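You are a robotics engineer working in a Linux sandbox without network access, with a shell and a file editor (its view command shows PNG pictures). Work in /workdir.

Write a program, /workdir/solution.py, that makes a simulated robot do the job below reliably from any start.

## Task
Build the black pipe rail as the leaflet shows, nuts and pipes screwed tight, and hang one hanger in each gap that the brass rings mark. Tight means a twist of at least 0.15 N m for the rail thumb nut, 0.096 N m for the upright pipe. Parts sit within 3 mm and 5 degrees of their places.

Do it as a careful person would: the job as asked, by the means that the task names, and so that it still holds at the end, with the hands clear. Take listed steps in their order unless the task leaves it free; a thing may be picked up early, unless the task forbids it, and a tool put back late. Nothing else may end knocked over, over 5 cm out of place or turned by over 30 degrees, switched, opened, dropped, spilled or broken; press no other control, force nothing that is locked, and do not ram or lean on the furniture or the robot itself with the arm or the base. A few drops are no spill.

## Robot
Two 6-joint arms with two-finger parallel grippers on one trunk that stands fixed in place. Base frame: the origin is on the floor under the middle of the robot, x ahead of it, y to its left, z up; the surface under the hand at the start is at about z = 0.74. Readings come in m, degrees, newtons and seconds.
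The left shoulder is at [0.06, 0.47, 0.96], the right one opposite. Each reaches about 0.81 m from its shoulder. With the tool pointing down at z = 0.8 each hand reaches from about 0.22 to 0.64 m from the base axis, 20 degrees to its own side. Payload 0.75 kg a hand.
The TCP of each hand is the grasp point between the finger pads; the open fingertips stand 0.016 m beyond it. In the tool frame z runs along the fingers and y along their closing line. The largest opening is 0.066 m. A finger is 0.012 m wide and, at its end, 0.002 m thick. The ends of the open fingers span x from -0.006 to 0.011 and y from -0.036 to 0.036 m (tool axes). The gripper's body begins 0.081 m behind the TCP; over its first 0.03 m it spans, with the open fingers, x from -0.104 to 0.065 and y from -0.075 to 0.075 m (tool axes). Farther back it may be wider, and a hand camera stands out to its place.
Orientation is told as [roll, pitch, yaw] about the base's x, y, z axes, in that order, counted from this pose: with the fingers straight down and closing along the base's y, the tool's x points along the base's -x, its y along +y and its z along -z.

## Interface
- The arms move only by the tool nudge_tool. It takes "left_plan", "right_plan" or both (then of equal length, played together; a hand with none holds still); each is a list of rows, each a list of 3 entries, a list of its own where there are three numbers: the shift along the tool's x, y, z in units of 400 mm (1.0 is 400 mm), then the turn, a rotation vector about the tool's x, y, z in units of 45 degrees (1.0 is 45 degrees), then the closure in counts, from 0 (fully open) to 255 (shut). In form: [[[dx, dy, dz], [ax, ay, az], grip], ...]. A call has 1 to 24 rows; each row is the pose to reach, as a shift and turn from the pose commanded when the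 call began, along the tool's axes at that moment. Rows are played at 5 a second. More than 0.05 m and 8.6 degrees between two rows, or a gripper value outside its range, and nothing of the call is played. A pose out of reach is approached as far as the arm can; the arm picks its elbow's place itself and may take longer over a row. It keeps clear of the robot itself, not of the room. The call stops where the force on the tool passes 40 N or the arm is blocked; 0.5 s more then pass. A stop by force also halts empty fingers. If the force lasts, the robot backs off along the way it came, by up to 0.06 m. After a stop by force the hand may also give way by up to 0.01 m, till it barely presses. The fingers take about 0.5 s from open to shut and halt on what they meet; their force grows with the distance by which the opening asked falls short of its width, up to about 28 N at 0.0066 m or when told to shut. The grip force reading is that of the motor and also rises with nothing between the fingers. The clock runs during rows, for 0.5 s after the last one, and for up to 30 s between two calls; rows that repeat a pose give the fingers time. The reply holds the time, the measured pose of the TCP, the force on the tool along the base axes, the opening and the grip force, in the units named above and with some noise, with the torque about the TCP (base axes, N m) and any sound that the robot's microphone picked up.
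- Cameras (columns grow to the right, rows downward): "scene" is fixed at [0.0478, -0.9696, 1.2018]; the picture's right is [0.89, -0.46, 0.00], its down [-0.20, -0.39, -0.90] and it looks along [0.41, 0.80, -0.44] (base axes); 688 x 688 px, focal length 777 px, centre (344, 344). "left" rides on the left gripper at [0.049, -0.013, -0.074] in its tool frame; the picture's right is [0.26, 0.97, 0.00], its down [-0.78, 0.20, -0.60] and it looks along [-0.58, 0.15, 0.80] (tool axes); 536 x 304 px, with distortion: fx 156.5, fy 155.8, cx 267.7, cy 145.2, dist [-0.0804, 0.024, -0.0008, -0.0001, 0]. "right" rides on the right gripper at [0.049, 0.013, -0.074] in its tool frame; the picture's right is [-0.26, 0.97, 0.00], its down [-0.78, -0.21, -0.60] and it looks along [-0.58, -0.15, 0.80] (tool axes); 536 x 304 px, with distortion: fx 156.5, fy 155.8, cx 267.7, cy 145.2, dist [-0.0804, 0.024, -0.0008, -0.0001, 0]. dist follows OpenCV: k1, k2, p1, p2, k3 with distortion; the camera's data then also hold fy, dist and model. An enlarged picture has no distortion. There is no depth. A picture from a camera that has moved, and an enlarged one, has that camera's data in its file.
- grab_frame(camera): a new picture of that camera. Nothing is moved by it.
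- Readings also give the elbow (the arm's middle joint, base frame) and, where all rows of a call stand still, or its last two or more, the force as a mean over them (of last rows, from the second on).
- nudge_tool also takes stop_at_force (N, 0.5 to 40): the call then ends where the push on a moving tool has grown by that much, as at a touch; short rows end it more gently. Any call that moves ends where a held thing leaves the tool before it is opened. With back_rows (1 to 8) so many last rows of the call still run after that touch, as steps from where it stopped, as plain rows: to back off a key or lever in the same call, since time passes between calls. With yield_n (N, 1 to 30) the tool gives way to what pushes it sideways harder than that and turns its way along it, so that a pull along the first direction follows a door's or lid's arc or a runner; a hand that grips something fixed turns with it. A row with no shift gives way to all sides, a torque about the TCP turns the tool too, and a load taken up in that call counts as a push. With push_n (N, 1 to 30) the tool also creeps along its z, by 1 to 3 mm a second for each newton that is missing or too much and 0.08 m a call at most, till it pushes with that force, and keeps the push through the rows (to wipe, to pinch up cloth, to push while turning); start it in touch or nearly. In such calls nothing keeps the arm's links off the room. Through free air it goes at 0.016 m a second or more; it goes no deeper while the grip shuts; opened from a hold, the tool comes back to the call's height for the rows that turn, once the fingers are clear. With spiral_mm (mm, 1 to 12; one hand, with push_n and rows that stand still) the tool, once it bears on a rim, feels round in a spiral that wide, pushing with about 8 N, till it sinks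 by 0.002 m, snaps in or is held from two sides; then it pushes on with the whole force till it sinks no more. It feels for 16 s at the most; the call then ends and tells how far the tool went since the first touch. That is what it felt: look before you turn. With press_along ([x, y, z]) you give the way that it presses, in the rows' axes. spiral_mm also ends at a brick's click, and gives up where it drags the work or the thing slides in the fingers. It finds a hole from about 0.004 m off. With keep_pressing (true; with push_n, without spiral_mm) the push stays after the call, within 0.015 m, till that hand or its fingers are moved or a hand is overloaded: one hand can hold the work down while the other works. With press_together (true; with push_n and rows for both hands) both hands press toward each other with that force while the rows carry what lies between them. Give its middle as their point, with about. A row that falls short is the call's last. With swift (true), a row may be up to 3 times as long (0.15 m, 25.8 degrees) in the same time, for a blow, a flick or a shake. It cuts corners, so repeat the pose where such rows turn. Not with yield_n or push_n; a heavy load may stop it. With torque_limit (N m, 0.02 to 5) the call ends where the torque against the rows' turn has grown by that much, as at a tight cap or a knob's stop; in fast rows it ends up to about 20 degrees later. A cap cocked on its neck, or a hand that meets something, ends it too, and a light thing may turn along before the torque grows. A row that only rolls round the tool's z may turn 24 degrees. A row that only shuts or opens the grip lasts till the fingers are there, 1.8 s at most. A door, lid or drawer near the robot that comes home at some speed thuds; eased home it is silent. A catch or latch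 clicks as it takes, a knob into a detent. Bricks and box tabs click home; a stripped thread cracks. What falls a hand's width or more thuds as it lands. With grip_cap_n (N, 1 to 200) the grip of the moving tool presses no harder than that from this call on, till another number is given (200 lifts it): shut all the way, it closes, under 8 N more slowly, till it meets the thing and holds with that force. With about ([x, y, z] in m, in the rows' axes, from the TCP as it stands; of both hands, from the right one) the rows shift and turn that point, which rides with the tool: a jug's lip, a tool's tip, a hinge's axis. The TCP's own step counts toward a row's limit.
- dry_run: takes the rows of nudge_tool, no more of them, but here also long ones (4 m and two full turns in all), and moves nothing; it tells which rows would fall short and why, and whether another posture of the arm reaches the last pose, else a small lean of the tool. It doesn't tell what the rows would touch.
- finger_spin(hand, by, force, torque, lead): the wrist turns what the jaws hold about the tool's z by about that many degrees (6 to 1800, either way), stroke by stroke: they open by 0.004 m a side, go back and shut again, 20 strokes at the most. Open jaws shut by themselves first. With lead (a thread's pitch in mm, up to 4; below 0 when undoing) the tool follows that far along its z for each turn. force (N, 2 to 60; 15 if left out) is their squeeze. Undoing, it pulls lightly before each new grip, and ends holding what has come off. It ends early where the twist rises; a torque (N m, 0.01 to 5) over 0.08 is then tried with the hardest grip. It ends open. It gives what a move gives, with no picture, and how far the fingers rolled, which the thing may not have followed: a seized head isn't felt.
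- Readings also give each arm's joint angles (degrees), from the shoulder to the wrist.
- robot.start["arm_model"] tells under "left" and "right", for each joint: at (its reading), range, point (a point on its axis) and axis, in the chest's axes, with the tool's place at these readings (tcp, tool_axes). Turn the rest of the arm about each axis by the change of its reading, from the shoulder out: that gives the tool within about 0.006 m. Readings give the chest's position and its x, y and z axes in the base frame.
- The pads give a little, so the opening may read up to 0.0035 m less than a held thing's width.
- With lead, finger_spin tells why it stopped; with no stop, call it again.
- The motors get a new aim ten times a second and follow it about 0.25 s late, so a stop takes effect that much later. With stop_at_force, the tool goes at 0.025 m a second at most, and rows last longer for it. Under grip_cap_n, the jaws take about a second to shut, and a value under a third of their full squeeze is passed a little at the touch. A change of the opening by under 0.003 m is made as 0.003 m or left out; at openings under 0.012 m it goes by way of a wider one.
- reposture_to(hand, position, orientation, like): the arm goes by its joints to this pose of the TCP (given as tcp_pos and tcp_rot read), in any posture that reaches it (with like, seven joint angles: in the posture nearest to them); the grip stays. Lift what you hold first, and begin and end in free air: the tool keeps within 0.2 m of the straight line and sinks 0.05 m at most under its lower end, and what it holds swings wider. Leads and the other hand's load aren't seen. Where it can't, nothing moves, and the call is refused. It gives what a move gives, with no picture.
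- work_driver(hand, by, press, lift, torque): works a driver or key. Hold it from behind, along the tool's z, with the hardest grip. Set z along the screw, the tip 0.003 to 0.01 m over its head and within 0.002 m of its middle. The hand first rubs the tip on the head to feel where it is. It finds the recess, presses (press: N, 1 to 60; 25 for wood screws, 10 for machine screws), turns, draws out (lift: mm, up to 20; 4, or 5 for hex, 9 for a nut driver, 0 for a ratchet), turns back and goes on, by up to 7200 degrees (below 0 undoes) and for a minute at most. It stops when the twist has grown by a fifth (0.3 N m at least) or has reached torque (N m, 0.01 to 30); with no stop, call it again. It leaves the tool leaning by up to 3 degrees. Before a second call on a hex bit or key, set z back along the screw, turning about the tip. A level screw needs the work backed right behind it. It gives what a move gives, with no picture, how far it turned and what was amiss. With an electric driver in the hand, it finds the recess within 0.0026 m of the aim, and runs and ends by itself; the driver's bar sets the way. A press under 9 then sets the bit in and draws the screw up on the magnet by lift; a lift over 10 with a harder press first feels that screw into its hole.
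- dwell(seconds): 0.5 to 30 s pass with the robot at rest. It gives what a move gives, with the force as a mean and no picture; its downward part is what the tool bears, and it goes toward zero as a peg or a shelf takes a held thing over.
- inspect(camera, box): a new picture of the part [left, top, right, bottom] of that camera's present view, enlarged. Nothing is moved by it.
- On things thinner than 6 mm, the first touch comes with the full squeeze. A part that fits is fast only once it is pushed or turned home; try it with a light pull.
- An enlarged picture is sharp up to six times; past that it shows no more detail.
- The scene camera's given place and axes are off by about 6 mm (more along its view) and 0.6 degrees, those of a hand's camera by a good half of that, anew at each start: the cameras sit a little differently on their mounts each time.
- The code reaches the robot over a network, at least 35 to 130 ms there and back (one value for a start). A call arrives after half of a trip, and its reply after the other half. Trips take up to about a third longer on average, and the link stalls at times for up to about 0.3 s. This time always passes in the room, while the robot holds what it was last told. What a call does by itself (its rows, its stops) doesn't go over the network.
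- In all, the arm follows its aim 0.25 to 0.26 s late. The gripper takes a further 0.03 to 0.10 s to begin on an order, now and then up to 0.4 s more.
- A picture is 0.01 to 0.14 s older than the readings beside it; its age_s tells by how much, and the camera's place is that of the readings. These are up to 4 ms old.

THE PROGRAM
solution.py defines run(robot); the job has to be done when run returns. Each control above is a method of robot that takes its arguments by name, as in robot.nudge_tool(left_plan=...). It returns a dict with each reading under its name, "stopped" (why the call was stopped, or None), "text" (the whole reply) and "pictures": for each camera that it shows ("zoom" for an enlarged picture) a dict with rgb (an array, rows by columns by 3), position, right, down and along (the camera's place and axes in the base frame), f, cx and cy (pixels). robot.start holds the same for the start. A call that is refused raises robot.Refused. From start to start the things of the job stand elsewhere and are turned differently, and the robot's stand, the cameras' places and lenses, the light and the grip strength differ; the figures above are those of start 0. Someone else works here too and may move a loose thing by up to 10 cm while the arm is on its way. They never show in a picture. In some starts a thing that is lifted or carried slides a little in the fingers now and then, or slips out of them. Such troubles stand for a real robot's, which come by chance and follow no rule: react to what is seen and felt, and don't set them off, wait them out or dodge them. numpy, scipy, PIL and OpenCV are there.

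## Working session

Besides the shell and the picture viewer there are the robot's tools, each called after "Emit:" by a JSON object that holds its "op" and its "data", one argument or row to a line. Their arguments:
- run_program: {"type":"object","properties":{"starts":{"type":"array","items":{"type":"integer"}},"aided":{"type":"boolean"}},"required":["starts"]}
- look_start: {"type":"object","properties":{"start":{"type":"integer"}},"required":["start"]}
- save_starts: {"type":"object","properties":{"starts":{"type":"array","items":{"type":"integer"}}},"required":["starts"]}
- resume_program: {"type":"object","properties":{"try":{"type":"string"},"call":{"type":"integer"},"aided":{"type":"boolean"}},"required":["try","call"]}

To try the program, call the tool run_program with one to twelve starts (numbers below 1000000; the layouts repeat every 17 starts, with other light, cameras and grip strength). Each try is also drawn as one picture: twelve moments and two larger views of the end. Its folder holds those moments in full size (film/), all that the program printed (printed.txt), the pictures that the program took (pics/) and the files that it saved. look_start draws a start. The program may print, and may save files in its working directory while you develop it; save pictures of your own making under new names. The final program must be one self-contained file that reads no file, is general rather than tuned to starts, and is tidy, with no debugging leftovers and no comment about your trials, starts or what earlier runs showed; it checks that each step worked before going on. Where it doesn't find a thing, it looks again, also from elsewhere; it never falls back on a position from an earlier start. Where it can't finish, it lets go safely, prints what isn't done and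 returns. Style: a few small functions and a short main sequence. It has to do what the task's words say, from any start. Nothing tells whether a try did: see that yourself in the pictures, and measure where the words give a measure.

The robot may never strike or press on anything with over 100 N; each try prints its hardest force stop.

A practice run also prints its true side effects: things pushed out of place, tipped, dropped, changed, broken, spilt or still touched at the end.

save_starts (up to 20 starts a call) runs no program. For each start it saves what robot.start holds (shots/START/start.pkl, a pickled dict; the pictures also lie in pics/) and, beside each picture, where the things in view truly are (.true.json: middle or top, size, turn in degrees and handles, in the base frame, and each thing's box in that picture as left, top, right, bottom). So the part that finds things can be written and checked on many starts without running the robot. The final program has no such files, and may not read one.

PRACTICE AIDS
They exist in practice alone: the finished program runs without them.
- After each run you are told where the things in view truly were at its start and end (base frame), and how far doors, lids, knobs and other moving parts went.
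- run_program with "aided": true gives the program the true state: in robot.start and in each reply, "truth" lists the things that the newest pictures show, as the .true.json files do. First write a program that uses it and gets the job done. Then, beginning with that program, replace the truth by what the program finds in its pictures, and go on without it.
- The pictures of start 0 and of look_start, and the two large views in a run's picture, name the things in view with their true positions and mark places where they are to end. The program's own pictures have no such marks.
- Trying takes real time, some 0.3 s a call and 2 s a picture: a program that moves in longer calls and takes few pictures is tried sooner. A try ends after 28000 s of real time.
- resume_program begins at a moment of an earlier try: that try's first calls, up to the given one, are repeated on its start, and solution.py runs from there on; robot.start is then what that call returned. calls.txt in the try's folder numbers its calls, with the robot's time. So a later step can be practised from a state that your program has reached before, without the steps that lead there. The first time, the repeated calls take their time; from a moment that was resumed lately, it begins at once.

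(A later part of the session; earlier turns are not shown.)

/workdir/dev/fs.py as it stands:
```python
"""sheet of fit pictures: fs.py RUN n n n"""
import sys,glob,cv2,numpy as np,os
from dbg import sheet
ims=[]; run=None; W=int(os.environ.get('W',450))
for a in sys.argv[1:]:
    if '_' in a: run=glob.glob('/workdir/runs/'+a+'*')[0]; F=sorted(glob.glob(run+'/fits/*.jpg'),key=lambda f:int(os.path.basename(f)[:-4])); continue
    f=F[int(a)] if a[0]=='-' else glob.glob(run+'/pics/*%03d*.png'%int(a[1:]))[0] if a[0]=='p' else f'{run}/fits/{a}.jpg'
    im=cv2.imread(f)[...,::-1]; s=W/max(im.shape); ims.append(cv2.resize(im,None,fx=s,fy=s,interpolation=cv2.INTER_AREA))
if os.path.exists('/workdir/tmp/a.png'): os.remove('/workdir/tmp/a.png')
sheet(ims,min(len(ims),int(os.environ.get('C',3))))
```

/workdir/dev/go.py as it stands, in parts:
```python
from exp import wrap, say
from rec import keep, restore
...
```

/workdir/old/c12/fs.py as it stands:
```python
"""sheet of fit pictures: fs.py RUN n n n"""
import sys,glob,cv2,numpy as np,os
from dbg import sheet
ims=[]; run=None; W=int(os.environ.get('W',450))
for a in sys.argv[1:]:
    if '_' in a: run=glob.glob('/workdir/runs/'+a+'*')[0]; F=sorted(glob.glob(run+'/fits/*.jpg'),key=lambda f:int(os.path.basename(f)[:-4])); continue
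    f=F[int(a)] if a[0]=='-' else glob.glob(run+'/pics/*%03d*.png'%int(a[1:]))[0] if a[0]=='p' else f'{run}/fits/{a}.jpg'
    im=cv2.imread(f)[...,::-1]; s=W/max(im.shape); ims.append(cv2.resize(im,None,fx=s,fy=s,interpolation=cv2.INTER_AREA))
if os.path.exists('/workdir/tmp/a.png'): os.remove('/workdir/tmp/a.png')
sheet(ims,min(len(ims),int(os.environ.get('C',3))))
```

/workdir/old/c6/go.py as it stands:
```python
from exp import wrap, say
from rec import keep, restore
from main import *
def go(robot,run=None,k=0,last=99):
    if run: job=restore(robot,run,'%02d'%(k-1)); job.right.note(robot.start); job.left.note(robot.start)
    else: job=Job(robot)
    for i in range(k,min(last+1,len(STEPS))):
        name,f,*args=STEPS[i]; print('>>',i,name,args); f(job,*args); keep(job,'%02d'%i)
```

Emit:
{"op": "run_program", "data": {
  "starts": [254,169,251,240,241,243,244]
}}

```text
start 254: the program ran to its end; ended at 292 s after 256 calls; force stops 0; side effects: none; picture: runs/072_start254/film.png
truly, at the start (base frame, m): oak base middle [0.388, -0.199, 0.761], turned 7.0 degrees; pipe flange middle [0.318, -0.445, 0.752], turned -94.0 degrees; brass collar middle [0.274, -0.326, 0.75], turned 136.0 degrees; pipe flange middle [0.312, -0.537, 0.752], turned -94.0 degrees; brass collar middle [0.392, -0.446, 0.754], turned -83.0 degrees; oak brace middle [0.355, -0.612, 0.763], turned -4.0 degrees; top rail middle [0.38, 0.206, 0.765], turned -2.0 degrees; small hanger middle [0.251, 0.092, 0.796], turned -2.0 degrees; small hanger middle [0.285, 0.091, 0.796], turned -2.0 degrees; small hanger middle [0.319, 0.09, 0.796], turned -2.0 degrees; small hanger middle [0.353, 0.089, 0.796], turned -2.0 degrees; small hanger middle [0.387, 0.088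, 0.796], turned -2.0 degrees; small hanger middle [0.421, 0.087, 0.796], turned -2.0 degrees; rail thumb nut middle [0.243, -0.421, 0.754], turned -94.0 degrees; rail thumb nut middle [0.226, -0.324, 0.75], turned 83.0 degrees; upright pipe middle [0.481, -0.457, 0.819], turned -94.0 degrees
truly, at the end (base frame, m): oak base middle [0.388, -0.199, 0.761], turned 7.0 degrees; pipe flange middle [0.318, -0.445, 0.752], turned -94.0 degrees; brass collar middle [0.274, -0.326, 0.75], turned 136.0 degrees; pipe flange middle [0.312, -0.537, 0.752], turned -94.0 degrees; brass collar middle [0.392, -0.446, 0.754], turned -83.0 degrees; oak brace middle [0.355, -0.612, 0.763], turned -4.0 degrees; top rail middle [0.38, 0.206, 0.765], turned -2.0 degrees; small hanger middle [0.339, -0.143, 0.814], turned 15.0 degrees; small hanger middle [0.56, -0.075, 0.753], turned -104.0 degrees; small hanger middle [0.506, -0.069, 0.761], turned -54.0 degrees; small hanger middle [0.468, -0.072, 0.762], turned -49.0 degrees; small hanger middle [0.395, -0.095, 0.808], turned 16.0 degrees; small hanger middle [0.365, -0.104, 0.809], turned 16.0 degrees; rail thumb nut middle [0.243, -0.421, 0.754], turned -94.0 degrees; rail thumb nut middle [0.226, -0.324, 0.75], turned 83.0 degrees; upright pipe middle [0.481, -0.457, 0.819], turned -94.0 degrees
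DONE

start 169: the program ran to its end; ended at 363 s after 276 calls; force stops 0; side effects: none; picture: runs/072_start169/film.png
truly, at the start (base frame, m): oak base middle [0.388, -0.199, 0.761], turned 7.0 degrees; pipe flange middle [0.318, -0.445, 0.752], turned -94.0 degrees; brass collar middle [0.274, -0.326, 0.75], turned 136.0 degrees; pipe flange middle [0.312, -0.537, 0.752], turned -94.0 degrees; brass collar middle [0.392, -0.446, 0.754], turned -83.0 degrees; oak brace middle [0.355, -0.612, 0.763], turned -4.0 degrees; top rail middle [0.38, 0.206, 0.765], turned -2.0 degrees; small hanger middle [0.251, 0.092, 0.796], turned -2.0 degrees; small hanger middle [0.285, 0.091, 0.796], turned -2.0 degrees; small hanger middle [0.319, 0.09, 0.796], turned -2.0 degrees; small hanger middle [0.353, 0.089, 0.796], turned -2.0 degrees; small hanger middle [0.387, 0.088, 0.796], turned -2.0 degrees; small hanger middle [0.421, 0.087, 0.796], turned -2.0 degrees; rail thumb nut middle [0.243, -0.421, 0.754], turned -94.0 degrees; rail thumb nut middle [0.226, -0.324, 0.75], turned 83.0 degrees; upright pipe middle [0.481, -0.457, 0.819], turned -94.0 degrees
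truly, at the end (base frame, m): oak base middle [0.388, -0.199, 0.761], turned 7.0 degrees; pipe flange middle [0.318, -0.445, 0.752], turned -94.0 degrees; brass collar middle [0.274, -0.326, 0.75], turned 136.0 degrees; pipe flange middle [0.312, -0.537, 0.752], turned -94.0 degrees; brass collar middle [0.392, -0.446, 0.754], turned -83.0 degrees; oak brace middle [0.355, -0.612, 0.763], turned -4.0 degrees; top rail middle [0.38, 0.206, 0.765], turned -2.0 degrees; small hanger middle [0.452, -0.091, 0.763], turned -65.0 degrees; small hanger middle [0.439, -0.094, 0.757], turned 115.0 degrees; small hanger middle [0.448, -0.06, 0.761], turned -65.0 degrees; small hanger middle [0.298, -0.086, 0.754], turned 99.0 degrees; small hanger middle [0.311, -0.078, 0.758], turned 99.0 degrees; small hanger middle [0.326, -0.089, 0.816], turned 14.0 degrees; rail thumb nut middle [0.243, -0.421, 0.754], turned -94.0 degrees; rail thumb nut middle [0.226, -0.324, 0.75], turned 83.0 degrees; upright pipe middle [0.481, -0.457, 0.819], turned -94.0 degrees
DONE

start 251: the program ran to its end; ended at 350 s after 271 calls; force stops 0; side effects: none; picture: runs/072_start251/film.png
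truly, at the start (base frame, m): oak base middle [0.406, -0.104, 0.761], turned -83.0 degrees; pipe flange middle [0.339, -0.354, 0.752], turned -90.0 degrees; brass collar middle [0.448, -0.352, 0.754], turned 39.0 degrees; pipe flange middle [0.338, -0.446, 0.752], turned -90.0 degrees; brass collar middle [0.413, -0.424, 0.754], turned 111.0 degrees; oak brace middle [0.386, -0.518, 0.763], turned 0.0 degrees; top rail middle [0.38, 0.319, 0.765], turned -2.0 degrees; small hanger middle [0.251, 0.206, 0.796], turned -2.0 degrees; small hanger middle [0.284, 0.204, 0.796], turned -2.0 degrees; small hanger middle [0.318, 0.203, 0.796], turned -2.0 degrees; small hanger middle [0.352, 0.202, 0.796], turned -2.0 degrees; small hanger middle [0.386, 0.201, 0.796], turned -2.0 degrees; small hanger middle [0.42, 0.2, 0.796], turned -2.0 degrees; rail thumb nut middle [0.262, -0.334, 0.754], turned -90.0 degrees; rail thumb nut middle [0.256, -0.288, 0.75], turned -163.0 degrees; upright pipe middle [0.502, -0.355, 0.819], turned -90.0 degrees
truly, at the end (base frame, m): oak base middle [0.406, -0.104, 0.761], turned -83.0 degrees; pipe flange middle [0.339, -0.354, 0.752], turned -90.0 degrees; brass collar middle [0.448, -0.352, 0.754], turned 39.0 degrees; pipe flange middle [0.338, -0.446, 0.752], turned -90.0 degrees; brass collar middle [0.413, -0.424, 0.754], turned 111.0 degrees; oak brace middle [0.386, -0.518, 0.763], turned 0.0 degrees; top rail middle [0.379, 0.319, 0.765], turned -2.0 degrees; small hanger middle [0.491, -0.092, 0.792], turned 14.0 degrees; small hanger middle [0.461, -0.105, 0.814], turned 15.0 degrees; small hanger middle [0.43, -0.12, 0.814], turned 14.0 degrees; small hanger middle [0.399, -0.127, 0.814], turned 15.0 degrees; small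 hanger middle [0.367, -0.13, 0.814], turned 15.0 degrees; small hanger middle [0.327, -0.131, 0.792], turned 11.0 degrees; rail thumb nut middle [0.262, -0.334, 0.754], turned -90.0 degrees; rail thumb nut middle [0.256, -0.288, 0.75], turned -163.0 degrees; upright pipe middle [0.502, -0.355, 0.819], turned -90.0 degrees
DONE

start 240: the program ran to its end; ended at 153 s after 136 calls; force stops 0; side effects: none; picture: runs/072_start240/film.png
truly, at the start (base frame, m): oak base middle [0.492, -0.15, 0.761], turned 105.0 degrees; pipe flange middle [0.422, -0.4, 0.752], turned -90.0 degrees; brass collar middle [0.535, -0.405, 0.754], turned 138.0 degrees; pipe flange middle [0.422, -0.492, 0.752], turned -90.0 degrees; brass collar middle [0.504, -0.456, 0.754], turned 72.0 degrees; oak brace middle [0.47, -0.564, 0.763], turned 0.0 degrees; top rail middle [0.463, 0.267, 0.765], turned 2.0 degrees; small hanger middle [0.342, 0.145, 0.796], turned 2.0 degrees; small hanger middle [0.376, 0.146, 0.796], turned 2.0 degrees; small hanger middle [0.41, 0.147, 0.796], turned 2.0 degrees; small hanger middle [0.444, 0.148, 0.796], turned 2.0 degrees; small hanger middle [0.478, 0.15, 0.796], turned 2.0 degrees; small hanger middle [0.512, 0.151, 0.796], turned 2.0 degrees; rail thumb nut middle [0.329, -0.34, 0.752], turned 81.0 degrees; rail thumb nut middle [0.345, -0.424, 0.754], turned -90.0 degrees; upright pipe middle [0.585, -0.4, 0.819], turned -90.0 degrees
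truly, at the end (base frame, m): oak base middle [0.492, -0.15, 0.761], turned 105.0 degrees; pipe flange middle [0.422, -0.4, 0.752], turned -90.0 degrees; brass collar middle [0.535, -0.405, 0.754], turned 138.0 degrees; pipe flange middle [0.422, -0.492, 0.752], turned -90.0 degrees; brass collar middle [0.504, -0.456, 0.754], turned 72.0 degrees; oak brace middle [0.47, -0.564, 0.763], turned 0.0 degrees; top rail middle [0.453, 0.275, 0.764], turned -7.0 degrees; small hanger middle [0.342, 0.134, 0.796], turned 2.0 degrees; small hanger middle [0.376, 0.135, 0.796], turned 2.0 degrees; small hanger middle [0.41, 0.13, 0.796], turned 2.0 degrees; small hanger middle [0.444, 0.14, 0.796], turned 2.0 degrees; small hanger middle [0.478, 0.137, 0.796], turned 2.0 degrees; small hanger middle [0.512, 0.134, 0.796], turned 2.0 degrees; rail thumb nut middle [0.329, -0.34, 0.752], turned 81.0 degrees; rail thumb nut middle [0.345, -0.424, 0.754], turned -90.0 degrees; upright pipe middle [0.585, -0.4, 0.819], turned -90.0 degrees
EXC left_test:134 < run:4 NameError("name 'scene' is not defined")

start 241: the program ran to its end; ended at 156 s after 126 calls; force stops 0; side effects: none; picture: runs/072_start241/film.png
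truly, at the start (base frame, m): oak base middle [0.441, -0.083, 0.761], turned 89.0 degrees; pipe flange middle [0.412, -0.354, 0.752], turned -90.0 degrees; brass collar middle [0.523, -0.354, 0.754], turned -125.0 degrees; pipe flange middle [0.412, -0.446, 0.752], turned -90.0 degrees; brass collar middle [0.529, -0.458, 0.754], turned 172.0 degrees; oak brace middle [0.461, -0.518, 0.763], turned 0.0 degrees; top rail middle [0.476, 0.327, 0.765], turned 1.0 degrees; small hanger middle [0.353, 0.207, 0.796], turned 1.0 degrees; small hanger middle [0.387, 0.208, 0.796], turned 1.0 degrees; small hanger middle [0.421, 0.208, 0.796], turned 1.0 degrees; small hanger middle [0.455, 0.209, 0.796], turned 1.0 degrees; small hanger middle [0.489, 0.209, 0.796], turned 1.0 degrees; small hanger middle [0.523, 0.21, 0.796], turned 1.0 degrees; rail thumb nut middle [0.324, -0.217, 0.75], turned -26.0 degrees; rail thumb nut middle [0.335, -0.378, 0.754], turned -90.0 degrees; upright pipe middle [0.575, -0.354, 0.819], turned -90.0 degrees
truly, at the end (base frame, m): oak base middle [0.441, -0.083, 0.761], turned 89.0 degrees; pipe flange middle [0.412, -0.354, 0.752], turned -90.0 degrees; brass collar middle [0.523, -0.354, 0.754], turned -125.0 degrees; pipe flange middle [0.412, -0.446, 0.752], turned -90.0 degrees; brass collar middle [0.529, -0.458, 0.754], turned 172.0 degrees; oak brace middle [0.461, -0.518, 0.763], turned 0.0 degrees; top rail middle [0.475, 0.376, 0.761], turned -45.0 degrees; small hanger middle [0.353, 0.194, 0.796], turned 2.0 degrees; small hanger middle [0.387, 0.193, 0.796], turned 2.0 degrees; small hanger middle [0.421, 0.209, 0.796], turned 1.0 degrees; small hanger middle [0.455, 0.197, 0.796], turned 2.0 degrees; small hanger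 middle [0.488, 0.197, 0.796], turned 1.0 degrees; small hanger middle [0.522, 0.198, 0.796], turned 1.0 degrees; rail thumb nut middle [0.324, -0.217, 0.75], turned -26.0 degrees; rail thumb nut middle [0.335, -0.378, 0.754], turned -90.0 degrees; upright pipe middle [0.575, -0.354, 0.819], turned -90.0 degrees
EXC left_test:134 < run:4 NameError("name 'scene' is not defined")

start 243: the program ran to its end; ended at 192 s after 153 calls; force stops 0; side effects: none; picture: runs/072_start243/film.png
truly, at the start (base frame, m): oak base middle [0.413, -0.065, 0.761], turned -13.0 degrees; pipe flange middle [0.381, -0.354, 0.752], turned -93.0 degrees; brass collar middle [0.458, -0.352, 0.754], turned -175.0 degrees; pipe flange middle [0.376, -0.446, 0.752], turned -93.0 degrees; brass collar middle [0.464, -0.45, 0.754], turned -93.0 degrees; oak brace middle [0.421, -0.52, 0.763], turned -3.0 degrees; top rail middle [0.42, 0.36, 0.763], turned 16.0 degrees; small hanger middle [0.299, 0.188, 0.796], turned 3.0 degrees; small hanger middle [0.333, 0.19, 0.796], turned 3.0 degrees; small hanger middle [0.367, 0.192, 0.796], turned 3.0 degrees; small hanger middle [0.401, 0.193, 0.796], turned 3.0 degrees; small hanger middle [0.435, 0.195, 0.796], turned 3.0 degrees; small hanger middle [0.469, 0.197, 0.796], turned 3.0 degrees; rail thumb nut middle [0.286, -0.323, 0.754], turned -65.0 degrees; rail thumb nut middle [0.303, -0.374, 0.754], turned -93.0 degrees; upright pipe middle [0.544, -0.362, 0.819], turned -93.0 degrees
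truly, at the end (base frame, m): oak base middle [0.413, -0.065, 0.761], turned -13.0 degrees; pipe flange middle [0.381, -0.354, 0.752], turned -93.0 degrees; brass collar middle [0.458, -0.352, 0.754], turned -175.0 degrees; pipe flange middle [0.376, -0.446, 0.752], turned -93.0 degrees; brass collar middle [0.464, -0.45, 0.754], turned -93.0 degrees; oak brace middle [0.421, -0.52, 0.763], turned -3.0 degrees; top rail middle [0.426, 0.33, 0.764], turned -43.0 degrees; small hanger middle [0.299, 0.186, 0.796], turned 3.0 degrees; small hanger middle [0.334, 0.172, 0.796], turned 4.0 degrees; small hanger middle [0.368, 0.179, 0.796], turned 3.0 degrees; small hanger middle [0.401, 0.183, 0.796], turned 3.0 degrees; small hanger middle [0.435, 0.196, 0.796], turned 3.0 degrees; small hanger middle [0.47, 0.183, 0.796], turned 3.0 degrees; rail thumb nut middle [0.286, -0.323, 0.754], turned -65.0 degrees; rail thumb nut middle [0.303, -0.374, 0.754], turned -93.0 degrees; upright pipe middle [0.544, -0.362, 0.819], turned -93.0 degrees
EXC left_test:134 < run:4 NameError("name 'scene' is not defined")

start 244: the program ran to its end; ended at 161 s after 132 calls; force stops 0; side effects: none; picture: runs/072_start244/film.png
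truly, at the start (base frame, m): oak base middle [0.483, -0.152, 0.761], turned 69.0 degrees; pipe flange middle [0.41, -0.404, 0.752], turned -89.0 degrees; brass collar middle [0.528, -0.439, 0.754], turned -88.0 degrees; pipe flange middle [0.412, -0.496, 0.752], turned -89.0 degrees; brass collar middle [0.5, -0.494, 0.754], turned -89.0 degrees; oak brace middle [0.462, -0.567, 0.763], turned 1.0 degrees; top rail middle [0.478, 0.266, 0.765], turned -1.0 degrees; small hanger middle [0.35, 0.151, 0.796], turned -1.0 degrees; small hanger middle [0.384, 0.15, 0.796], turned -1.0 degrees; small hanger middle [0.418, 0.149, 0.796], turned -1.0 degrees; small hanger middle [0.452, 0.148, 0.796], turned -1.0 degrees; small hanger middle [0.486, 0.147, 0.796], turned -1.0 degrees; small hanger middle [0.52, 0.147, 0.796], turned -1.0 degrees; rail thumb nut middle [0.333, -0.387, 0.754], turned -89.0 degrees; rail thumb nut middle [0.334, -0.43, 0.754], turned -89.0 degrees; upright pipe middle [0.573, -0.401, 0.819], turned -89.0 degrees
truly, at the end (base frame, m): oak base middle [0.483, -0.152, 0.761], turned 69.0 degrees; pipe flange middle [0.41, -0.404, 0.752], turned -89.0 degrees; brass collar middle [0.528, -0.439, 0.754], turned -88.0 degrees; pipe flange middle [0.412, -0.496, 0.752], turned -89.0 degrees; brass collar middle [0.5, -0.494, 0.754], turned -89.0 degrees; oak brace middle [0.462, -0.567, 0.763], turned 1.0 degrees; top rail middle [0.475, 0.214, 0.764], turned -2.0 degrees; small hanger middle [0.349, 0.133, 0.796], turned -1.0 degrees; small hanger middle [0.384, 0.132, 0.796], turned -1.0 degrees; small hanger middle [0.418, 0.135, 0.796], turned -2.0 degrees; small hanger middle [0.452, 0.131, 0.796], turned -2.0 degrees; small hanger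 middle [0.486, 0.132, 0.796], turned -2.0 degrees; small hanger middle [0.52, 0.132, 0.796], turned -2.0 degrees; rail thumb nut middle [0.333, -0.387, 0.754], turned -89.0 degrees; rail thumb nut middle [0.334, -0.43, 0.754], turned -89.0 degrees; upright pipe middle [0.573, -0.401, 0.819], turned -89.0 degrees
EXC left_test:134 < run:4 NameError("name 'scene' is not defined")
```

```bash
cd /workdir/dev; sed -i 's/^from exp import wrap, say$/from exp import wrap, say, scene/' go.py; grep -h "^row" ../runs/072_start{169,251}/out.txt
```

```text
row [356.8  85.7 744.5] 0.85 [0.19 0.47 0.49 0.67 0.66 0.86]
row [356.8  84.8 744.5] 0.86 [0.17 0.5  0.58 0.21 0.66 0.86]
row [355.7  86.5 744.9] 0.83 [0.19 0.46 0.05 0.17 0.67 0.84]
row [356.9  84.1 744.5] 0.83 [0.24 0.53 0.05 0.19 0.13 0.84]
row [391.2  87.1 744. ] 0.71 [0.49 0.06 0.17 0.17 0.18 0.71]
row [426.4  84.  743.8] 0.66 [0.14 0.2  0.18 0.2  0.17 0.66]
row [384.8 192.  744.3] 0.80 [0.27 0.69 0.51 0.59 0.78 0.83]
row [385.3 200.9 744.7] 0.84 [0.34 0.18 0.75 0.47 0.74 0.87]
row [384.6 201.2 744.5] 0.70 [0.36 0.16 0.17 0.7  0.84 0.71]
row [384.7 199.3 744.5] 0.71 [0.36 0.15 0.16 0.16 0.85 0.75]
row [384.6 200.  744.2] 0.75 [0.38 0.16 0.16 0.11 0.21 0.74]
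row [418.5 200.1 743.6] 0.68 [0.16 0.14 0.14 0.24 0.19 0.68]
```

Emit:
{"op": "run_program", "data": {
  "starts": [240,241,243,244]
}}

```text
start 240: the program ran to its end; ended at 530 s after 435 calls; force stops 0; side effects: rail top is still touched; rail top does not stay where it was left; picture: runs/073_start240/film.png
truly, at the start (base frame, m): oak base middle [0.492, -0.15, 0.761], turned 105.0 degrees; pipe flange middle [0.422, -0.4, 0.752], turned -90.0 degrees; brass collar middle [0.535, -0.405, 0.754], turned 138.0 degrees; pipe flange middle [0.422, -0.492, 0.752], turned -90.0 degrees; brass collar middle [0.504, -0.456, 0.754], turned 72.0 degrees; oak brace middle [0.47, -0.564, 0.763], turned 0.0 degrees; top rail middle [0.463, 0.267, 0.765], turned 2.0 degrees; small hanger middle [0.342, 0.145, 0.796], turned 2.0 degrees; small hanger middle [0.376, 0.146, 0.796], turned 2.0 degrees; small hanger middle [0.41, 0.147, 0.796], turned 2.0 degrees; small hanger middle [0.444, 0.148, 0.796], turned 2.0 degrees; small hanger middle [0.478, 0.15, 0.796], turned 2.0 degrees; small hanger middle [0.512, 0.151, 0.796], turned 2.0 degrees; rail thumb nut middle [0.329, -0.34, 0.752], turned 81.0 degrees; rail thumb nut middle [0.345, -0.424, 0.754], turned -90.0 degrees; upright pipe middle [0.585, -0.4, 0.819], turned -90.0 degrees
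truly, at the end (base frame, m): oak base middle [0.492, -0.15, 0.761], turned 105.0 degrees; pipe flange middle [0.422, -0.4, 0.752], turned -90.0 degrees; brass collar middle [0.535, -0.405, 0.754], turned 138.0 degrees; pipe flange middle [0.422, -0.492, 0.752], turned -90.0 degrees; brass collar middle [0.504, -0.456, 0.754], turned 72.0 degrees; oak brace middle [0.47, -0.564, 0.763], turned 0.0 degrees; top rail middle [0.409, -0.114, 0.951], turned 16.0 degrees; small hanger middle [0.342, 0.124, 0.796], turned 2.0 degrees; small hanger middle [0.377, 0.126, 0.796], turned 2.0 degrees; small hanger middle [0.411, 0.127, 0.796], turned 2.0 degrees; small hanger middle [0.444, 0.128, 0.796], turned 2.0 degrees; small hanger middle [0.478, 0.13, 0.796], turned 2.0 degrees; small hanger middle [0.513, 0.131, 0.796], turned 2.0 degrees; rail thumb nut middle [0.329, -0.34, 0.752], turned 81.0 degrees; rail thumb nut middle [0.345, -0.424, 0.754], turned -90.0 degrees; upright pipe middle [0.585, -0.4, 0.819], turned -90.0 degrees
call 222 Trouble('the rail is no longer where it was') fetch_rail < rail
call 255 Trouble('the rail is no longer where it was') fetch_rail < rail
call 347 Trouble('the rail is no longer where it was') fetch_rail < rail
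call 372 Trouble('the rail is no longer where it was') fetch_rail < rail
call 391 Trouble('the rail is no longer where it was') fetch_rail < rail
DONE

start 241: the program ran to its end; ended at 373 s after 284 calls; force stops 2, the hardest at 43 N; side effects: none; picture: runs/073_start241/film.png
truly, at the start (base frame, m): oak base middle [0.441, -0.083, 0.761], turned 89.0 degrees; pipe flange middle [0.412, -0.354, 0.752], turned -90.0 degrees; brass collar middle [0.523, -0.354, 0.754], turned -125.0 degrees; pipe flange middle [0.412, -0.446, 0.752], turned -90.0 degrees; brass collar middle [0.529, -0.458, 0.754], turned 172.0 degrees; oak brace middle [0.461, -0.518, 0.763], turned 0.0 degrees; top rail middle [0.476, 0.327, 0.765], turned 1.0 degrees; small hanger middle [0.353, 0.207, 0.796], turned 1.0 degrees; small hanger middle [0.387, 0.208, 0.796], turned 1.0 degrees; small hanger middle [0.421, 0.208, 0.796], turned 1.0 degrees; small hanger middle [0.455, 0.209, 0.796], turned 1.0 degrees; small hanger middle [0.489, 0.209, 0.796], turned 1.0 degrees; small hanger middle [0.523, 0.21, 0.796], turned 1.0 degrees; rail thumb nut middle [0.324, -0.217, 0.75], turned -26.0 degrees; rail thumb nut middle [0.335, -0.378, 0.754], turned -90.0 degrees; upright pipe middle [0.575, -0.354, 0.819], turned -90.0 degrees
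truly, at the end (base frame, m): oak base middle [0.441, -0.083, 0.761], turned 89.0 degrees; pipe flange middle [0.412, -0.354, 0.752], turned -90.0 degrees; brass collar middle [0.523, -0.354, 0.754], turned -125.0 degrees; pipe flange middle [0.412, -0.446, 0.752], turned -90.0 degrees; brass collar middle [0.529, -0.458, 0.754], turned 172.0 degrees; oak brace middle [0.461, -0.518, 0.763], turned 0.0 degrees; top rail middle [0.455, 0.184, 0.779], turned -50.0 degrees; small hanger middle [0.353, 0.206, 0.796], turned 1.0 degrees; small hanger middle [0.386, 0.19, 0.796], turned 1.0 degrees; small hanger middle [0.432, 0.279, 0.795], turned 1.0 degrees; small hanger middle [0.454, 0.278, 0.796], turned 1.0 degrees; small hanger middle [0.489, 0.218, 0.796], turned 2.0 degrees; small hanger middle [0.522, 0.236, 0.796], turned 1.0 degrees; rail thumb nut middle [0.324, -0.217, 0.75], turned -26.0 degrees; rail thumb nut middle [0.335, -0.378, 0.754], turned -90.0 degrees; upright pipe middle [0.575, -0.354, 0.819], turned -90.0 degrees
call 224 Trouble('the left hand does not reach [0.49 0.2  0.8 ]') reaching < path_to < move < travel < fetch_rail < rail
call 246 Trouble('the left hand does not reach [0.49 0.2  0.8 ]') reaching < path_to < move < travel < fetch_rail < rail
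call 264 Trouble('stopped in row 7 (left hand): the force on the tool passed its limit at 43 N (the readings are from afte
call 284 Trouble('stopped in row 7 (left hand): the force on the tool passed its limit at 41 N (the readings are from afte
FAILED 2

start 243: the program ran to its end; ended at 426 s after 339 calls; force stops 0; side effects: none; picture: runs/073_start243/film.png
truly, at the start (base frame, m): oak base middle [0.413, -0.065, 0.761], turned -13.0 degrees; pipe flange middle [0.381, -0.354, 0.752], turned -93.0 degrees; brass collar middle [0.458, -0.352, 0.754], turned -175.0 degrees; pipe flange middle [0.376, -0.446, 0.752], turned -93.0 degrees; brass collar middle [0.464, -0.45, 0.754], turned -93.0 degrees; oak brace middle [0.421, -0.52, 0.763], turned -3.0 degrees; top rail middle [0.42, 0.36, 0.763], turned 16.0 degrees; small hanger middle [0.299, 0.188, 0.796], turned 3.0 degrees; small hanger middle [0.333, 0.19, 0.796], turned 3.0 degrees; small hanger middle [0.367, 0.192, 0.796], turned 3.0 degrees; small hanger middle [0.401, 0.193, 0.796], turned 3.0 degrees; small hanger middle [0.435, 0.195, 0.796], turned 3.0 degrees; small hanger middle [0.469, 0.197, 0.796], turned 3.0 degrees; rail thumb nut middle [0.286, -0.323, 0.754], turned -65.0 degrees; rail thumb nut middle [0.303, -0.374, 0.754], turned -93.0 degrees; upright pipe middle [0.544, -0.362, 0.819], turned -93.0 degrees
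truly, at the end (base frame, m): oak base middle [0.413, -0.065, 0.761], turned -13.0 degrees; pipe flange middle [0.381, -0.354, 0.752], turned -93.0 degrees; brass collar middle [0.458, -0.352, 0.754], turned -175.0 degrees; pipe flange middle [0.376, -0.446, 0.752], turned -93.0 degrees; brass collar middle [0.464, -0.45, 0.754], turned -93.0 degrees; oak brace middle [0.421, -0.52, 0.763], turned -3.0 degrees; top rail middle [0.404, 0.251, 0.779], turned 27.0 degrees; small hanger middle [0.298, 0.223, 0.796], turned 3.0 degrees; small hanger middle [0.335, 0.172, 0.796], turned 3.0 degrees; small hanger middle [0.368, 0.175, 0.796], turned 3.0 degrees; small hanger middle [0.402, 0.176, 0.796], turned 3.0 degrees; small hanger middle [0.437, 0.178, 0.796], turned 3.0 degrees; small hanger middle [0.471, 0.18, 0.796], turned 3.0 degrees; rail thumb nut middle [0.286, -0.323, 0.754], turned -65.0 degrees; rail thumb nut middle [0.303, -0.374, 0.754], turned -93.0 degrees; upright pipe middle [0.544, -0.362, 0.819], turned -93.0 degrees
call 242 Trouble('the rail is no longer where it was') fetch_rail < rail
call 281 Trouble('the rail is no longer where it was') fetch_rail < rail
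call 313 Trouble('the rail is no longer where it was') fetch_rail < rail
call 339 Trouble('the rail is no longer where it was') fetch_rail < rail
FAILED 2

start 244: the program ran to its end; ended at 416 s after 308 calls; force stops 0; side effects: none; picture: runs/073_start244/film.png
truly, at the start (base frame, m): oak base middle [0.483, -0.152, 0.761], turned 69.0 degrees; pipe flange middle [0.41, -0.404, 0.752], turned -89.0 degrees; brass collar middle [0.528, -0.439, 0.754], turned -88.0 degrees; pipe flange middle [0.412, -0.496, 0.752], turned -89.0 degrees; brass collar middle [0.5, -0.494, 0.754], turned -89.0 degrees; oak brace middle [0.462, -0.567, 0.763], turned 1.0 degrees; top rail middle [0.478, 0.266, 0.765], turned -1.0 degrees; small hanger middle [0.35, 0.151, 0.796], turned -1.0 degrees; small hanger middle [0.384, 0.15, 0.796], turned -1.0 degrees; small hanger middle [0.418, 0.149, 0.796], turned -1.0 degrees; small hanger middle [0.452, 0.148, 0.796], turned -1.0 degrees; small hanger middle [0.486, 0.147, 0.796], turned -1.0 degrees; small hanger middle [0.52, 0.147, 0.796], turned -1.0 degrees; rail thumb nut middle [0.333, -0.387, 0.754], turned -89.0 degrees; rail thumb nut middle [0.334, -0.43, 0.754], turned -89.0 degrees; upright pipe middle [0.573, -0.401, 0.819], turned -89.0 degrees
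truly, at the end (base frame, m): oak base middle [0.483, -0.152, 0.761], turned 69.0 degrees; pipe flange middle [0.41, -0.404, 0.752], turned -89.0 degrees; brass collar middle [0.528, -0.439, 0.754], turned -88.0 degrees; pipe flange middle [0.412, -0.496, 0.752], turned -89.0 degrees; brass collar middle [0.5, -0.494, 0.754], turned -89.0 degrees; oak brace middle [0.462, -0.567, 0.763], turned 1.0 degrees; top rail middle [0.477, 0.213, 0.764], turned -3.0 degrees; small hanger middle [0.349, 0.133, 0.796], turned -1.0 degrees; small hanger middle [0.383, 0.132, 0.796], turned -1.0 degrees; small hanger middle [0.417, 0.132, 0.796], turned -1.0 degrees; small hanger middle [0.451, 0.131, 0.796], turned -1.0 degrees; small hanger middle [0.485, 0.13, 0.796], turned -1.0 degrees; small hanger middle [0.519, 0.13, 0.796], turned -1.0 degrees; rail thumb nut middle [0.333, -0.387, 0.754], turned -89.0 degrees; rail thumb nut middle [0.334, -0.43, 0.754], turned -89.0 degrees; upright pipe middle [0.573, -0.401, 0.819], turned -89.0 degrees
call 177 Trouble('not seen in hand') rail
call 240 Trouble('the rail is no longer where it was') fetch_rail < rail
call 278 Trouble('the rail is no longer where it was') fetch_rail < rail
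call 308 Trouble('the rail is no longer where it was') fetch_rail < rail
FAILED 1
```

```bash
cd /workdir; for s in 240 241 243 244; do echo "--- $s"; sed -n '/^>> rail 0/,$p' runs/073_start$s/out.txt | grep -v "  watch \[" | awk '!(/^rail/ && $NF<0.3)' | cut -c1-130; done
```

```text
--- 240
>> rail 0
rail [456.7 273.5 743.8] 2.6 0.74
  sockets 105.0 0.21
  near [ 0.1 -0.5 -0.  -0.2  0.   0.3] 0.66
 1.5,0.8 1.1,2.3 0.7,0.9 1.3,1.3 1.6,1.2  lifted 0.0165 [ 8.  -0.6 -9.4]
  watched [ 0.5  0.1  0.3  0.6  0.1 -0.3] 0.70 at [ -0.9   1.  175.6   1.3  -0.1  -0.8]
  watched [-0.3  0.3 -0.1  0.1 -0.2  0.1] 0.72 at [ -1.4   0.1 161.8   0.3  -0.    0.3]
DROP [460. 189. 928.] call 135
>> rail 1
rail [440.2 232.1 738.8] 1.7 0.50
  sockets 93.7 0.39
  near [ 1.2  3.2 -6.   0.2  0.5  0. ] 0.45
 0.6,0.8 0.4,0.9 0.8,0.0 0.5,1.1 3.2,1.4  lifted 0.0165 [ 7.9  0.  -9.5]
  watched [ 5.4 -5.1 -3.5 -0.  -0.8  1. ] 0.60 at [ -1.1  -4.8 171.    0.8  -0.8   0.3]
  watched [-0.2  0.4  0.5 -0.  -0.  -0.1] 0.55 at [ -0.6  -0.1 162.3  -0.1  -0.3  -0.1]
  ! 186 heard: thud
DROP [466. 246. 955.] call 187
>> rail 2
rail [441.9 231.8 744.5] 4.3 0.39
rail [446.2 231.2 739.5] 4.4 0.50
  sockets 88.8 0.21
  near [ 5.3  0.4  0.8 -0.1 -0.   0.5] 0.20
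TROUBLE call 222 Trouble('the rail is no longer where it was') fetch_rail < rail
rail [443.9 230.3 743.6] 4.6 0.43
rail [447.9 232.5 737.3] 4.1 0.46
  sockets 90.5 0.26
  near [-3.   4.9 -2.7  0.1  0.4  0.5] 0.37
TROUBLE call 255 Trouble('the rail is no longer where it was') fetch_rail < rail
rail [444.  230.4 743.4] 4.5 0.44
rail [448.1 232.6 737.5] 4.1 0.49
  sockets 95.2 0.32
  near [ 0.4  2.6 -5.3  0.2  0.6  0.2] 0.47
 0.9,1.1 1.4,0.4 0.8,1.1 0.8,0.8 4.0,2.0  lifted 0.0165 [  8.2  -1.1 -10.7]
  watched [ 4.7 -4.7 -3.1  0.2 -1.3  1.5] 0.62 at [ -1.   -4.5 171.1   0.8  -1.4   0.7]
  watched [-0.2  0.2  0.3  0.  -0.1  0. ] 0.60 at [ -0.2   0.1 162.   -0.1  -0.2   0. ]
DROP [462. 209. 931.] call 313
>> rail 3
rail [441.6 222.3 743.1] 4.5 0.41
rail [442.3 220.9 744.9] 4.9 0.46
  sockets 69.6 0.13
  near [-6.3 -3.2  2.8 -0.1 -0.2 -0.3] 0.21
TROUBLE call 347 Trouble('the rail is no longer where it was') fetch_rail < rail
rail [444.3 221.  741.4] 4.8 0.51
  sockets 74.9 0.18
  near [ -7.3 -11.3  -0.7   0.1  -0.1  -1.3] 0.24
TROUBLE call 372 Trouble('the rail is no longer where it was') fetch_rail < rail
rail [444.3 221.4 741.5] 4.8 0.50
  sockets 74.2 0.20
  near [ -7.5 -12.   -1.8   0.1   0.   -1.1] 0.23
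TROUBLE call 391 Trouble('the rail is no longer where it was') fetch_rail < rail
rail [446.1 223.2 738.9] 4.5 0.46
  sockets 92.8 0.37
  near [ 0.7  2.9 -6.6  0.3  0.6  0.3] 0.46
 0.5,0.2 0.5,0.8 0.6,0.1 0.3,0.8 3.3,1.7  lifted 0.0165 [ 7.1 -0.6 -9.7]
  watched [ 4.9 -3.  -1.9 -0.1 -0.4 -0.2] 0.61 at [ -1.1  -3.3 170.9   1.   -0.6  -0.9]
  watched [-0.2  0.1  0.5  0.   0.   0.1] 0.61 at [ -0.3   0.5 159.8   0.    0.    0.1]
DONE
--- 241
>> rail 0
rail [472.7 332.2 745.4] 2.3 0.40
rail [472.4 330.9 745.5] 1.5 0.76
  sockets -62.3 0.10
  near [ 0.9 -1.7  0.  -0.1 -0.1  0.1] 0.66
 1.5,1.6 1.6,0.1 0.6,0.4 0.8,1.6 1.3,1.2  lifted 0.016 [ 8.7  0.1 -9.9]
  watched [ 1.   1.6  0.   0.2 -0.4  0.6] 0.77 at [ -0.1   2.6 173.1   0.8  -0.7   0.2]
  watched [-0.2 -0.   0.3 -0.2 -0.2  0. ] 0.76 at [  1.    0.5 162.7  -0.1  -0.    0.1]
DROP [485. 301. 948.] call 138
>> rail 1
rail [448.1 341.9 734.2] -29.6 0.60
  sockets 96.5 0.63
  near [ 1.4 -2.1 -0.9 -0.2 -0.3 -0.8] 0.63
 1.1,1.2 1.1,1.0 0.7,0.7 0.5,0.0 1.4,0.2  lifted 0.0163 [-2.3 -0.7 -8.8]
  watched [ 1.8  4.   0.  -0.5 -0.  -0.1] 0.74 at [  3.6   4.3 175.2   0.3  -0.4   0.1]
  watched [ 0.4 -0.3  0.4 -0.3 -0.  -0.1] 0.77 at [  0.5   0.8 161.7  -0.3   0.1  -0.1]
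DROP [476. 219. 953.] call 207
>> rail 2
rail [448.6 185.5 744. ] -49.5 0.56
  sockets 137.5 0.39
TROUBLE call 224 Trouble('the left hand does not reach [0.49 0.2  0.8 ]') reaching < path_to < move < travel < fetch_rail < rail
rail [470.5 158.1 741. ] -46.8 0.43
rail [448.9 186.3 743.9] -49.8 0.60
  sockets 147.5 0.43
TROUBLE call 246 Trouble('the left hand does not reach [0.49 0.2  0.8 ]') reaching < path_to < move < travel < fetch_rail < rail
rail [448.6 186.2 744.4] -49.7 0.61
  sockets 148.1 0.47
  ! 264 row 7 (left hand): the force on the tool passed its limit at 43 N (the readings are from after the stop)
TROUBLE call 264 Trouble('stopped in row 7 (left hand): the force on the tool passed its limit at 43 N (the readings are from afte
rail [447.3 185.5 746.1] -49.2 0.59
  sockets 133.6 0.39
  ! 284 row 7 (left hand): the force on the tool passed its limit at 41 N (the readings are from after the stop)
TROUBLE call 284 Trouble('stopped in row 7 (left hand): the force on the tool passed its limit at 41 N (the readings are from afte
FAILED 2
--- 243
>> rail 0
rail [422.1 360.6 742. ] 15.5 0.64
  sockets 81.8 0.13
  near [ 0.2  0.4 -1.8  0.   0.1 -0.4] 0.53
 0.7,0.1 0.9,0.7 0.2,1.5 1.4,1.0 0.2,1.2  lifted 0.0162 [ 6.4  0.3 -9.6]
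  watched [ 0.9  0.7  0.1 -0.3 -1.7  1.3] 0.76 at [ -1.    5.1 173.6   0.7  -2.1   0.8]
  watched [ 0.1  0.1  0.5 -0.1  0.   0. ] 0.75 at [  1.1   1.1 160.1  -0.   -0.1  -0. ]
DROP [438. 289. 990.] call 141
>> rail 1
rail [428.2 367.2 740.7] -54.8 0.44
rail [428.3 366.1 732.3] -53.9 0.45
  sockets 102.0 0.36
  near [ 1.3 -2.7  0.1  0.   0.   0.4] 0.52
 1.0,0.6 1.7,0.4 1.6,1.4 1.8,0.1 2.7,3.3  lifted 0.0164 [-1.5  0.2 -8.2]
  watched [-2.5  3.4  0.2  0.1 -0.4  2.9] 0.62 at [ -1.9   4.1 172.7   0.8  -0.6   3.2]
  watched [ 0.1 -0.4  0.2  0.  -0.1 -0. ] 0.64 at [ -0.9  -0.2 162.5  -0.   -0.1   0. ]
DROP [438. 231. 993.] call 215
>> rail 2
rail [410.9 245.8 740.4] 27.7 0.40
rail [405.8 241.4 743.8] 27.6 0.57
  sockets 117.6 0.23
  near [ 2.6 -0.5  1.6  0.  -0.   0.2] 0.24
TROUBLE call 242 Trouble('the rail is no longer where it was') fetch_rail < rail
rail [620.3 472.1 744.2] -89.3 0.34
rail [409.3 246.9 742.4] 26.7 0.40
rail [408.3 245.4 739.6] 27.5 0.39
rail [405.2 246.4 739.6] 26.0 0.46
  sockets 57.9 0.27
  near [ 1.1 -4.5  1.4 -0.1 -0.   0.2] 0.22
TROUBLE call 281 Trouble('the rail is no longer where it was') fetch_rail < rail
rail [409.7 246.6 741.9] 26.6 0.39
rail [408.5 245.3 738.7] 27.6 0.38
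rail [405.  246.  739.3] 25.9 0.48
  sockets 61.9 0.21
  near [ 1.3 -4.3  1.3 -0.1  0.   0.2] 0.23
TROUBLE call 313 Trouble('the rail is no longer where it was') fetch_rail < rail
rail [408.6 245.1 738.3] 27.6 0.39
rail [404.6 246.1 739.9] 25.9 0.46
  sockets 61.6 0.24
  near [ 1.7 -4.6  0.5 -0.1  0.1  0.4] 0.23
TROUBLE call 339 Trouble('the rail is no longer where it was') fetch_rail < rail
FAILED 2
--- 244
>> rail 0
rail [488.6 269.1 743.4] -1.4 0.75
  sockets 178.9 0.24
  near [ 0.6 -1.3 -0.  -0.1  0.1  0.1] 0.63
 0.8,0.1 0.4,0.6 0.7,0.0 0.4,0.9 0.5,0.9  lifted 0.0163 [ 9.1  0.2 -9.1]
  watched [-1.3  1.4 -0.5  0.2 -0.4 -0.2] 0.72 at [ -0.8   3.2 174.8   1.1  -0.7  -0.2]
  watched [-0.  -0.1  0.7 -0.1 -0.1  0.1] 0.73 at [ -0.6  -1.  161.4  -0.1   0.    0.1]
DROP [505. 259. 876.] call 131
>> rail 1
rail [515.9 220.5 735.5] -2.3 0.45
  sockets -118.1 0.11
  near [-4.4 -7.3  2.4 -0.  -0.3 -0.7] 0.51
 1.1,0.2 1.5,0.6 0.8,0.3 0.5,0.4 1.1,0.0  lifted 0.0163 [ 6.3 -1.  -8.5]
  watched [-0.1  2.   0.6 -0.   0.   0.5] 0.28 at [  1.3   2.1 174.9   0.9  -0.3   0.6]
TROUBLE call 177 Trouble('not seen in hand') rail
  lower 19.8 left -0.1 owed -0.2 dF 1.6 [1.3 0.1 0.4]
rail [510.7 219.5 742.7] -6.5 0.36
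rail [483.6 217.2 739.1] -1.9 0.46
  sockets -159.0 0.32
  near [ 2.6 -7.5  0.5 -0.  -0.1 -0.3] 0.28
TROUBLE call 240 Trouble('the rail is no longer where it was') fetch_rail < rail
rail [514.3 215.9 740.1] -3.7 0.34
rail [511.3 219.2 742.5] -6.6 0.35
rail [483.2 217.3 739.3] -2.0 0.47
  sockets -159.4 0.28
  near [ 4.1 -5.6  1.9 -0.1 -0.1 -0. ] 0.26
TROUBLE call 278 Trouble('the rail is no longer where it was') fetch_rail < rail
rail [510.8 219.2 742.8] -6.6 0.35
rail [483.8 217.2 738.9] -1.9 0.48
  sockets -159.2 0.31
  near [ 2.7 -8.   0.3  0.  -0.1 -0.2] 0.29
TROUBLE call 308 Trouble('the rail is no longer where it was') fetch_rail < rail
FAILED 1
```

```bash
cd /workdir; for s in 240 241 243 244; do echo $s; awk '$2==432 && $NF>0.44 {printf "%s:%s ",$1,$NF}' runs/073_start$s/fits.txt; echo; done; ls runs/073_start240/pics | head -3; ls runs/073_start240/pics | grep -c png; grep -l "left hand): the held\|rail is not in the hand\|has left the hand" runs/0[4-6]*/{out,printed}.txt 2>/dev/null | xargs grep -c "left hand): the held\|rail is not in\|watched < put_rail"
```

```text
240
94:0.74 99:0.66 121:0.70 122:0.70 129:0.72 130:0.72 150:0.50 155:0.45 173:0.60 174:0.60 181:0.55 182:0.55 217:0.50 250:0.46 277:0.49 282:0.47 300:0.62 301:0.62 307:0.60 308:0.60 342:0.46 367:0.51 386:0.50 405:0.46 410:0.46 428:0.61 429:0.61 434:0.61 435:0.61 
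241
95:0.76 100:0.66 119:0.77 120:0.77 132:0.76 133:0.76 161:0.60 166:0.63 185:0.74 186:0.74 201:0.77 202:0.77 222:0.56 244:0.60 261:0.61 281:0.59 
243
105:0.64 110:0.53 127:0.76 128:0.76 135:0.75 136:0.75 171:0.45 176:0.52 202:0.62 203:0.62 209:0.64 210:0.64 236:0.57 276:0.46 308:0.48 334:0.46 
244
97:0.75 102:0.63 117:0.72 118:0.72 125:0.73 126:0.73 148:0.45 155:0.51 235:0.46 273:0.47 303:0.48 
000_left.json
000_left.png
000_right.json
126
runs/061_start216/out.txt:2
runs/061_start223/out.txt:0
runs/059_start174/printed.txt:0
runs/064_start227/printed.txt:0
runs/067_start240/printed.txt:1
```

```bash
cd /workdir/dev; W=520 C=3 python fs.py 073_start240 217 342 367 073_start244 148 235 240 073_start241 244 073_start243 236 242
```

```text
(no output)
```

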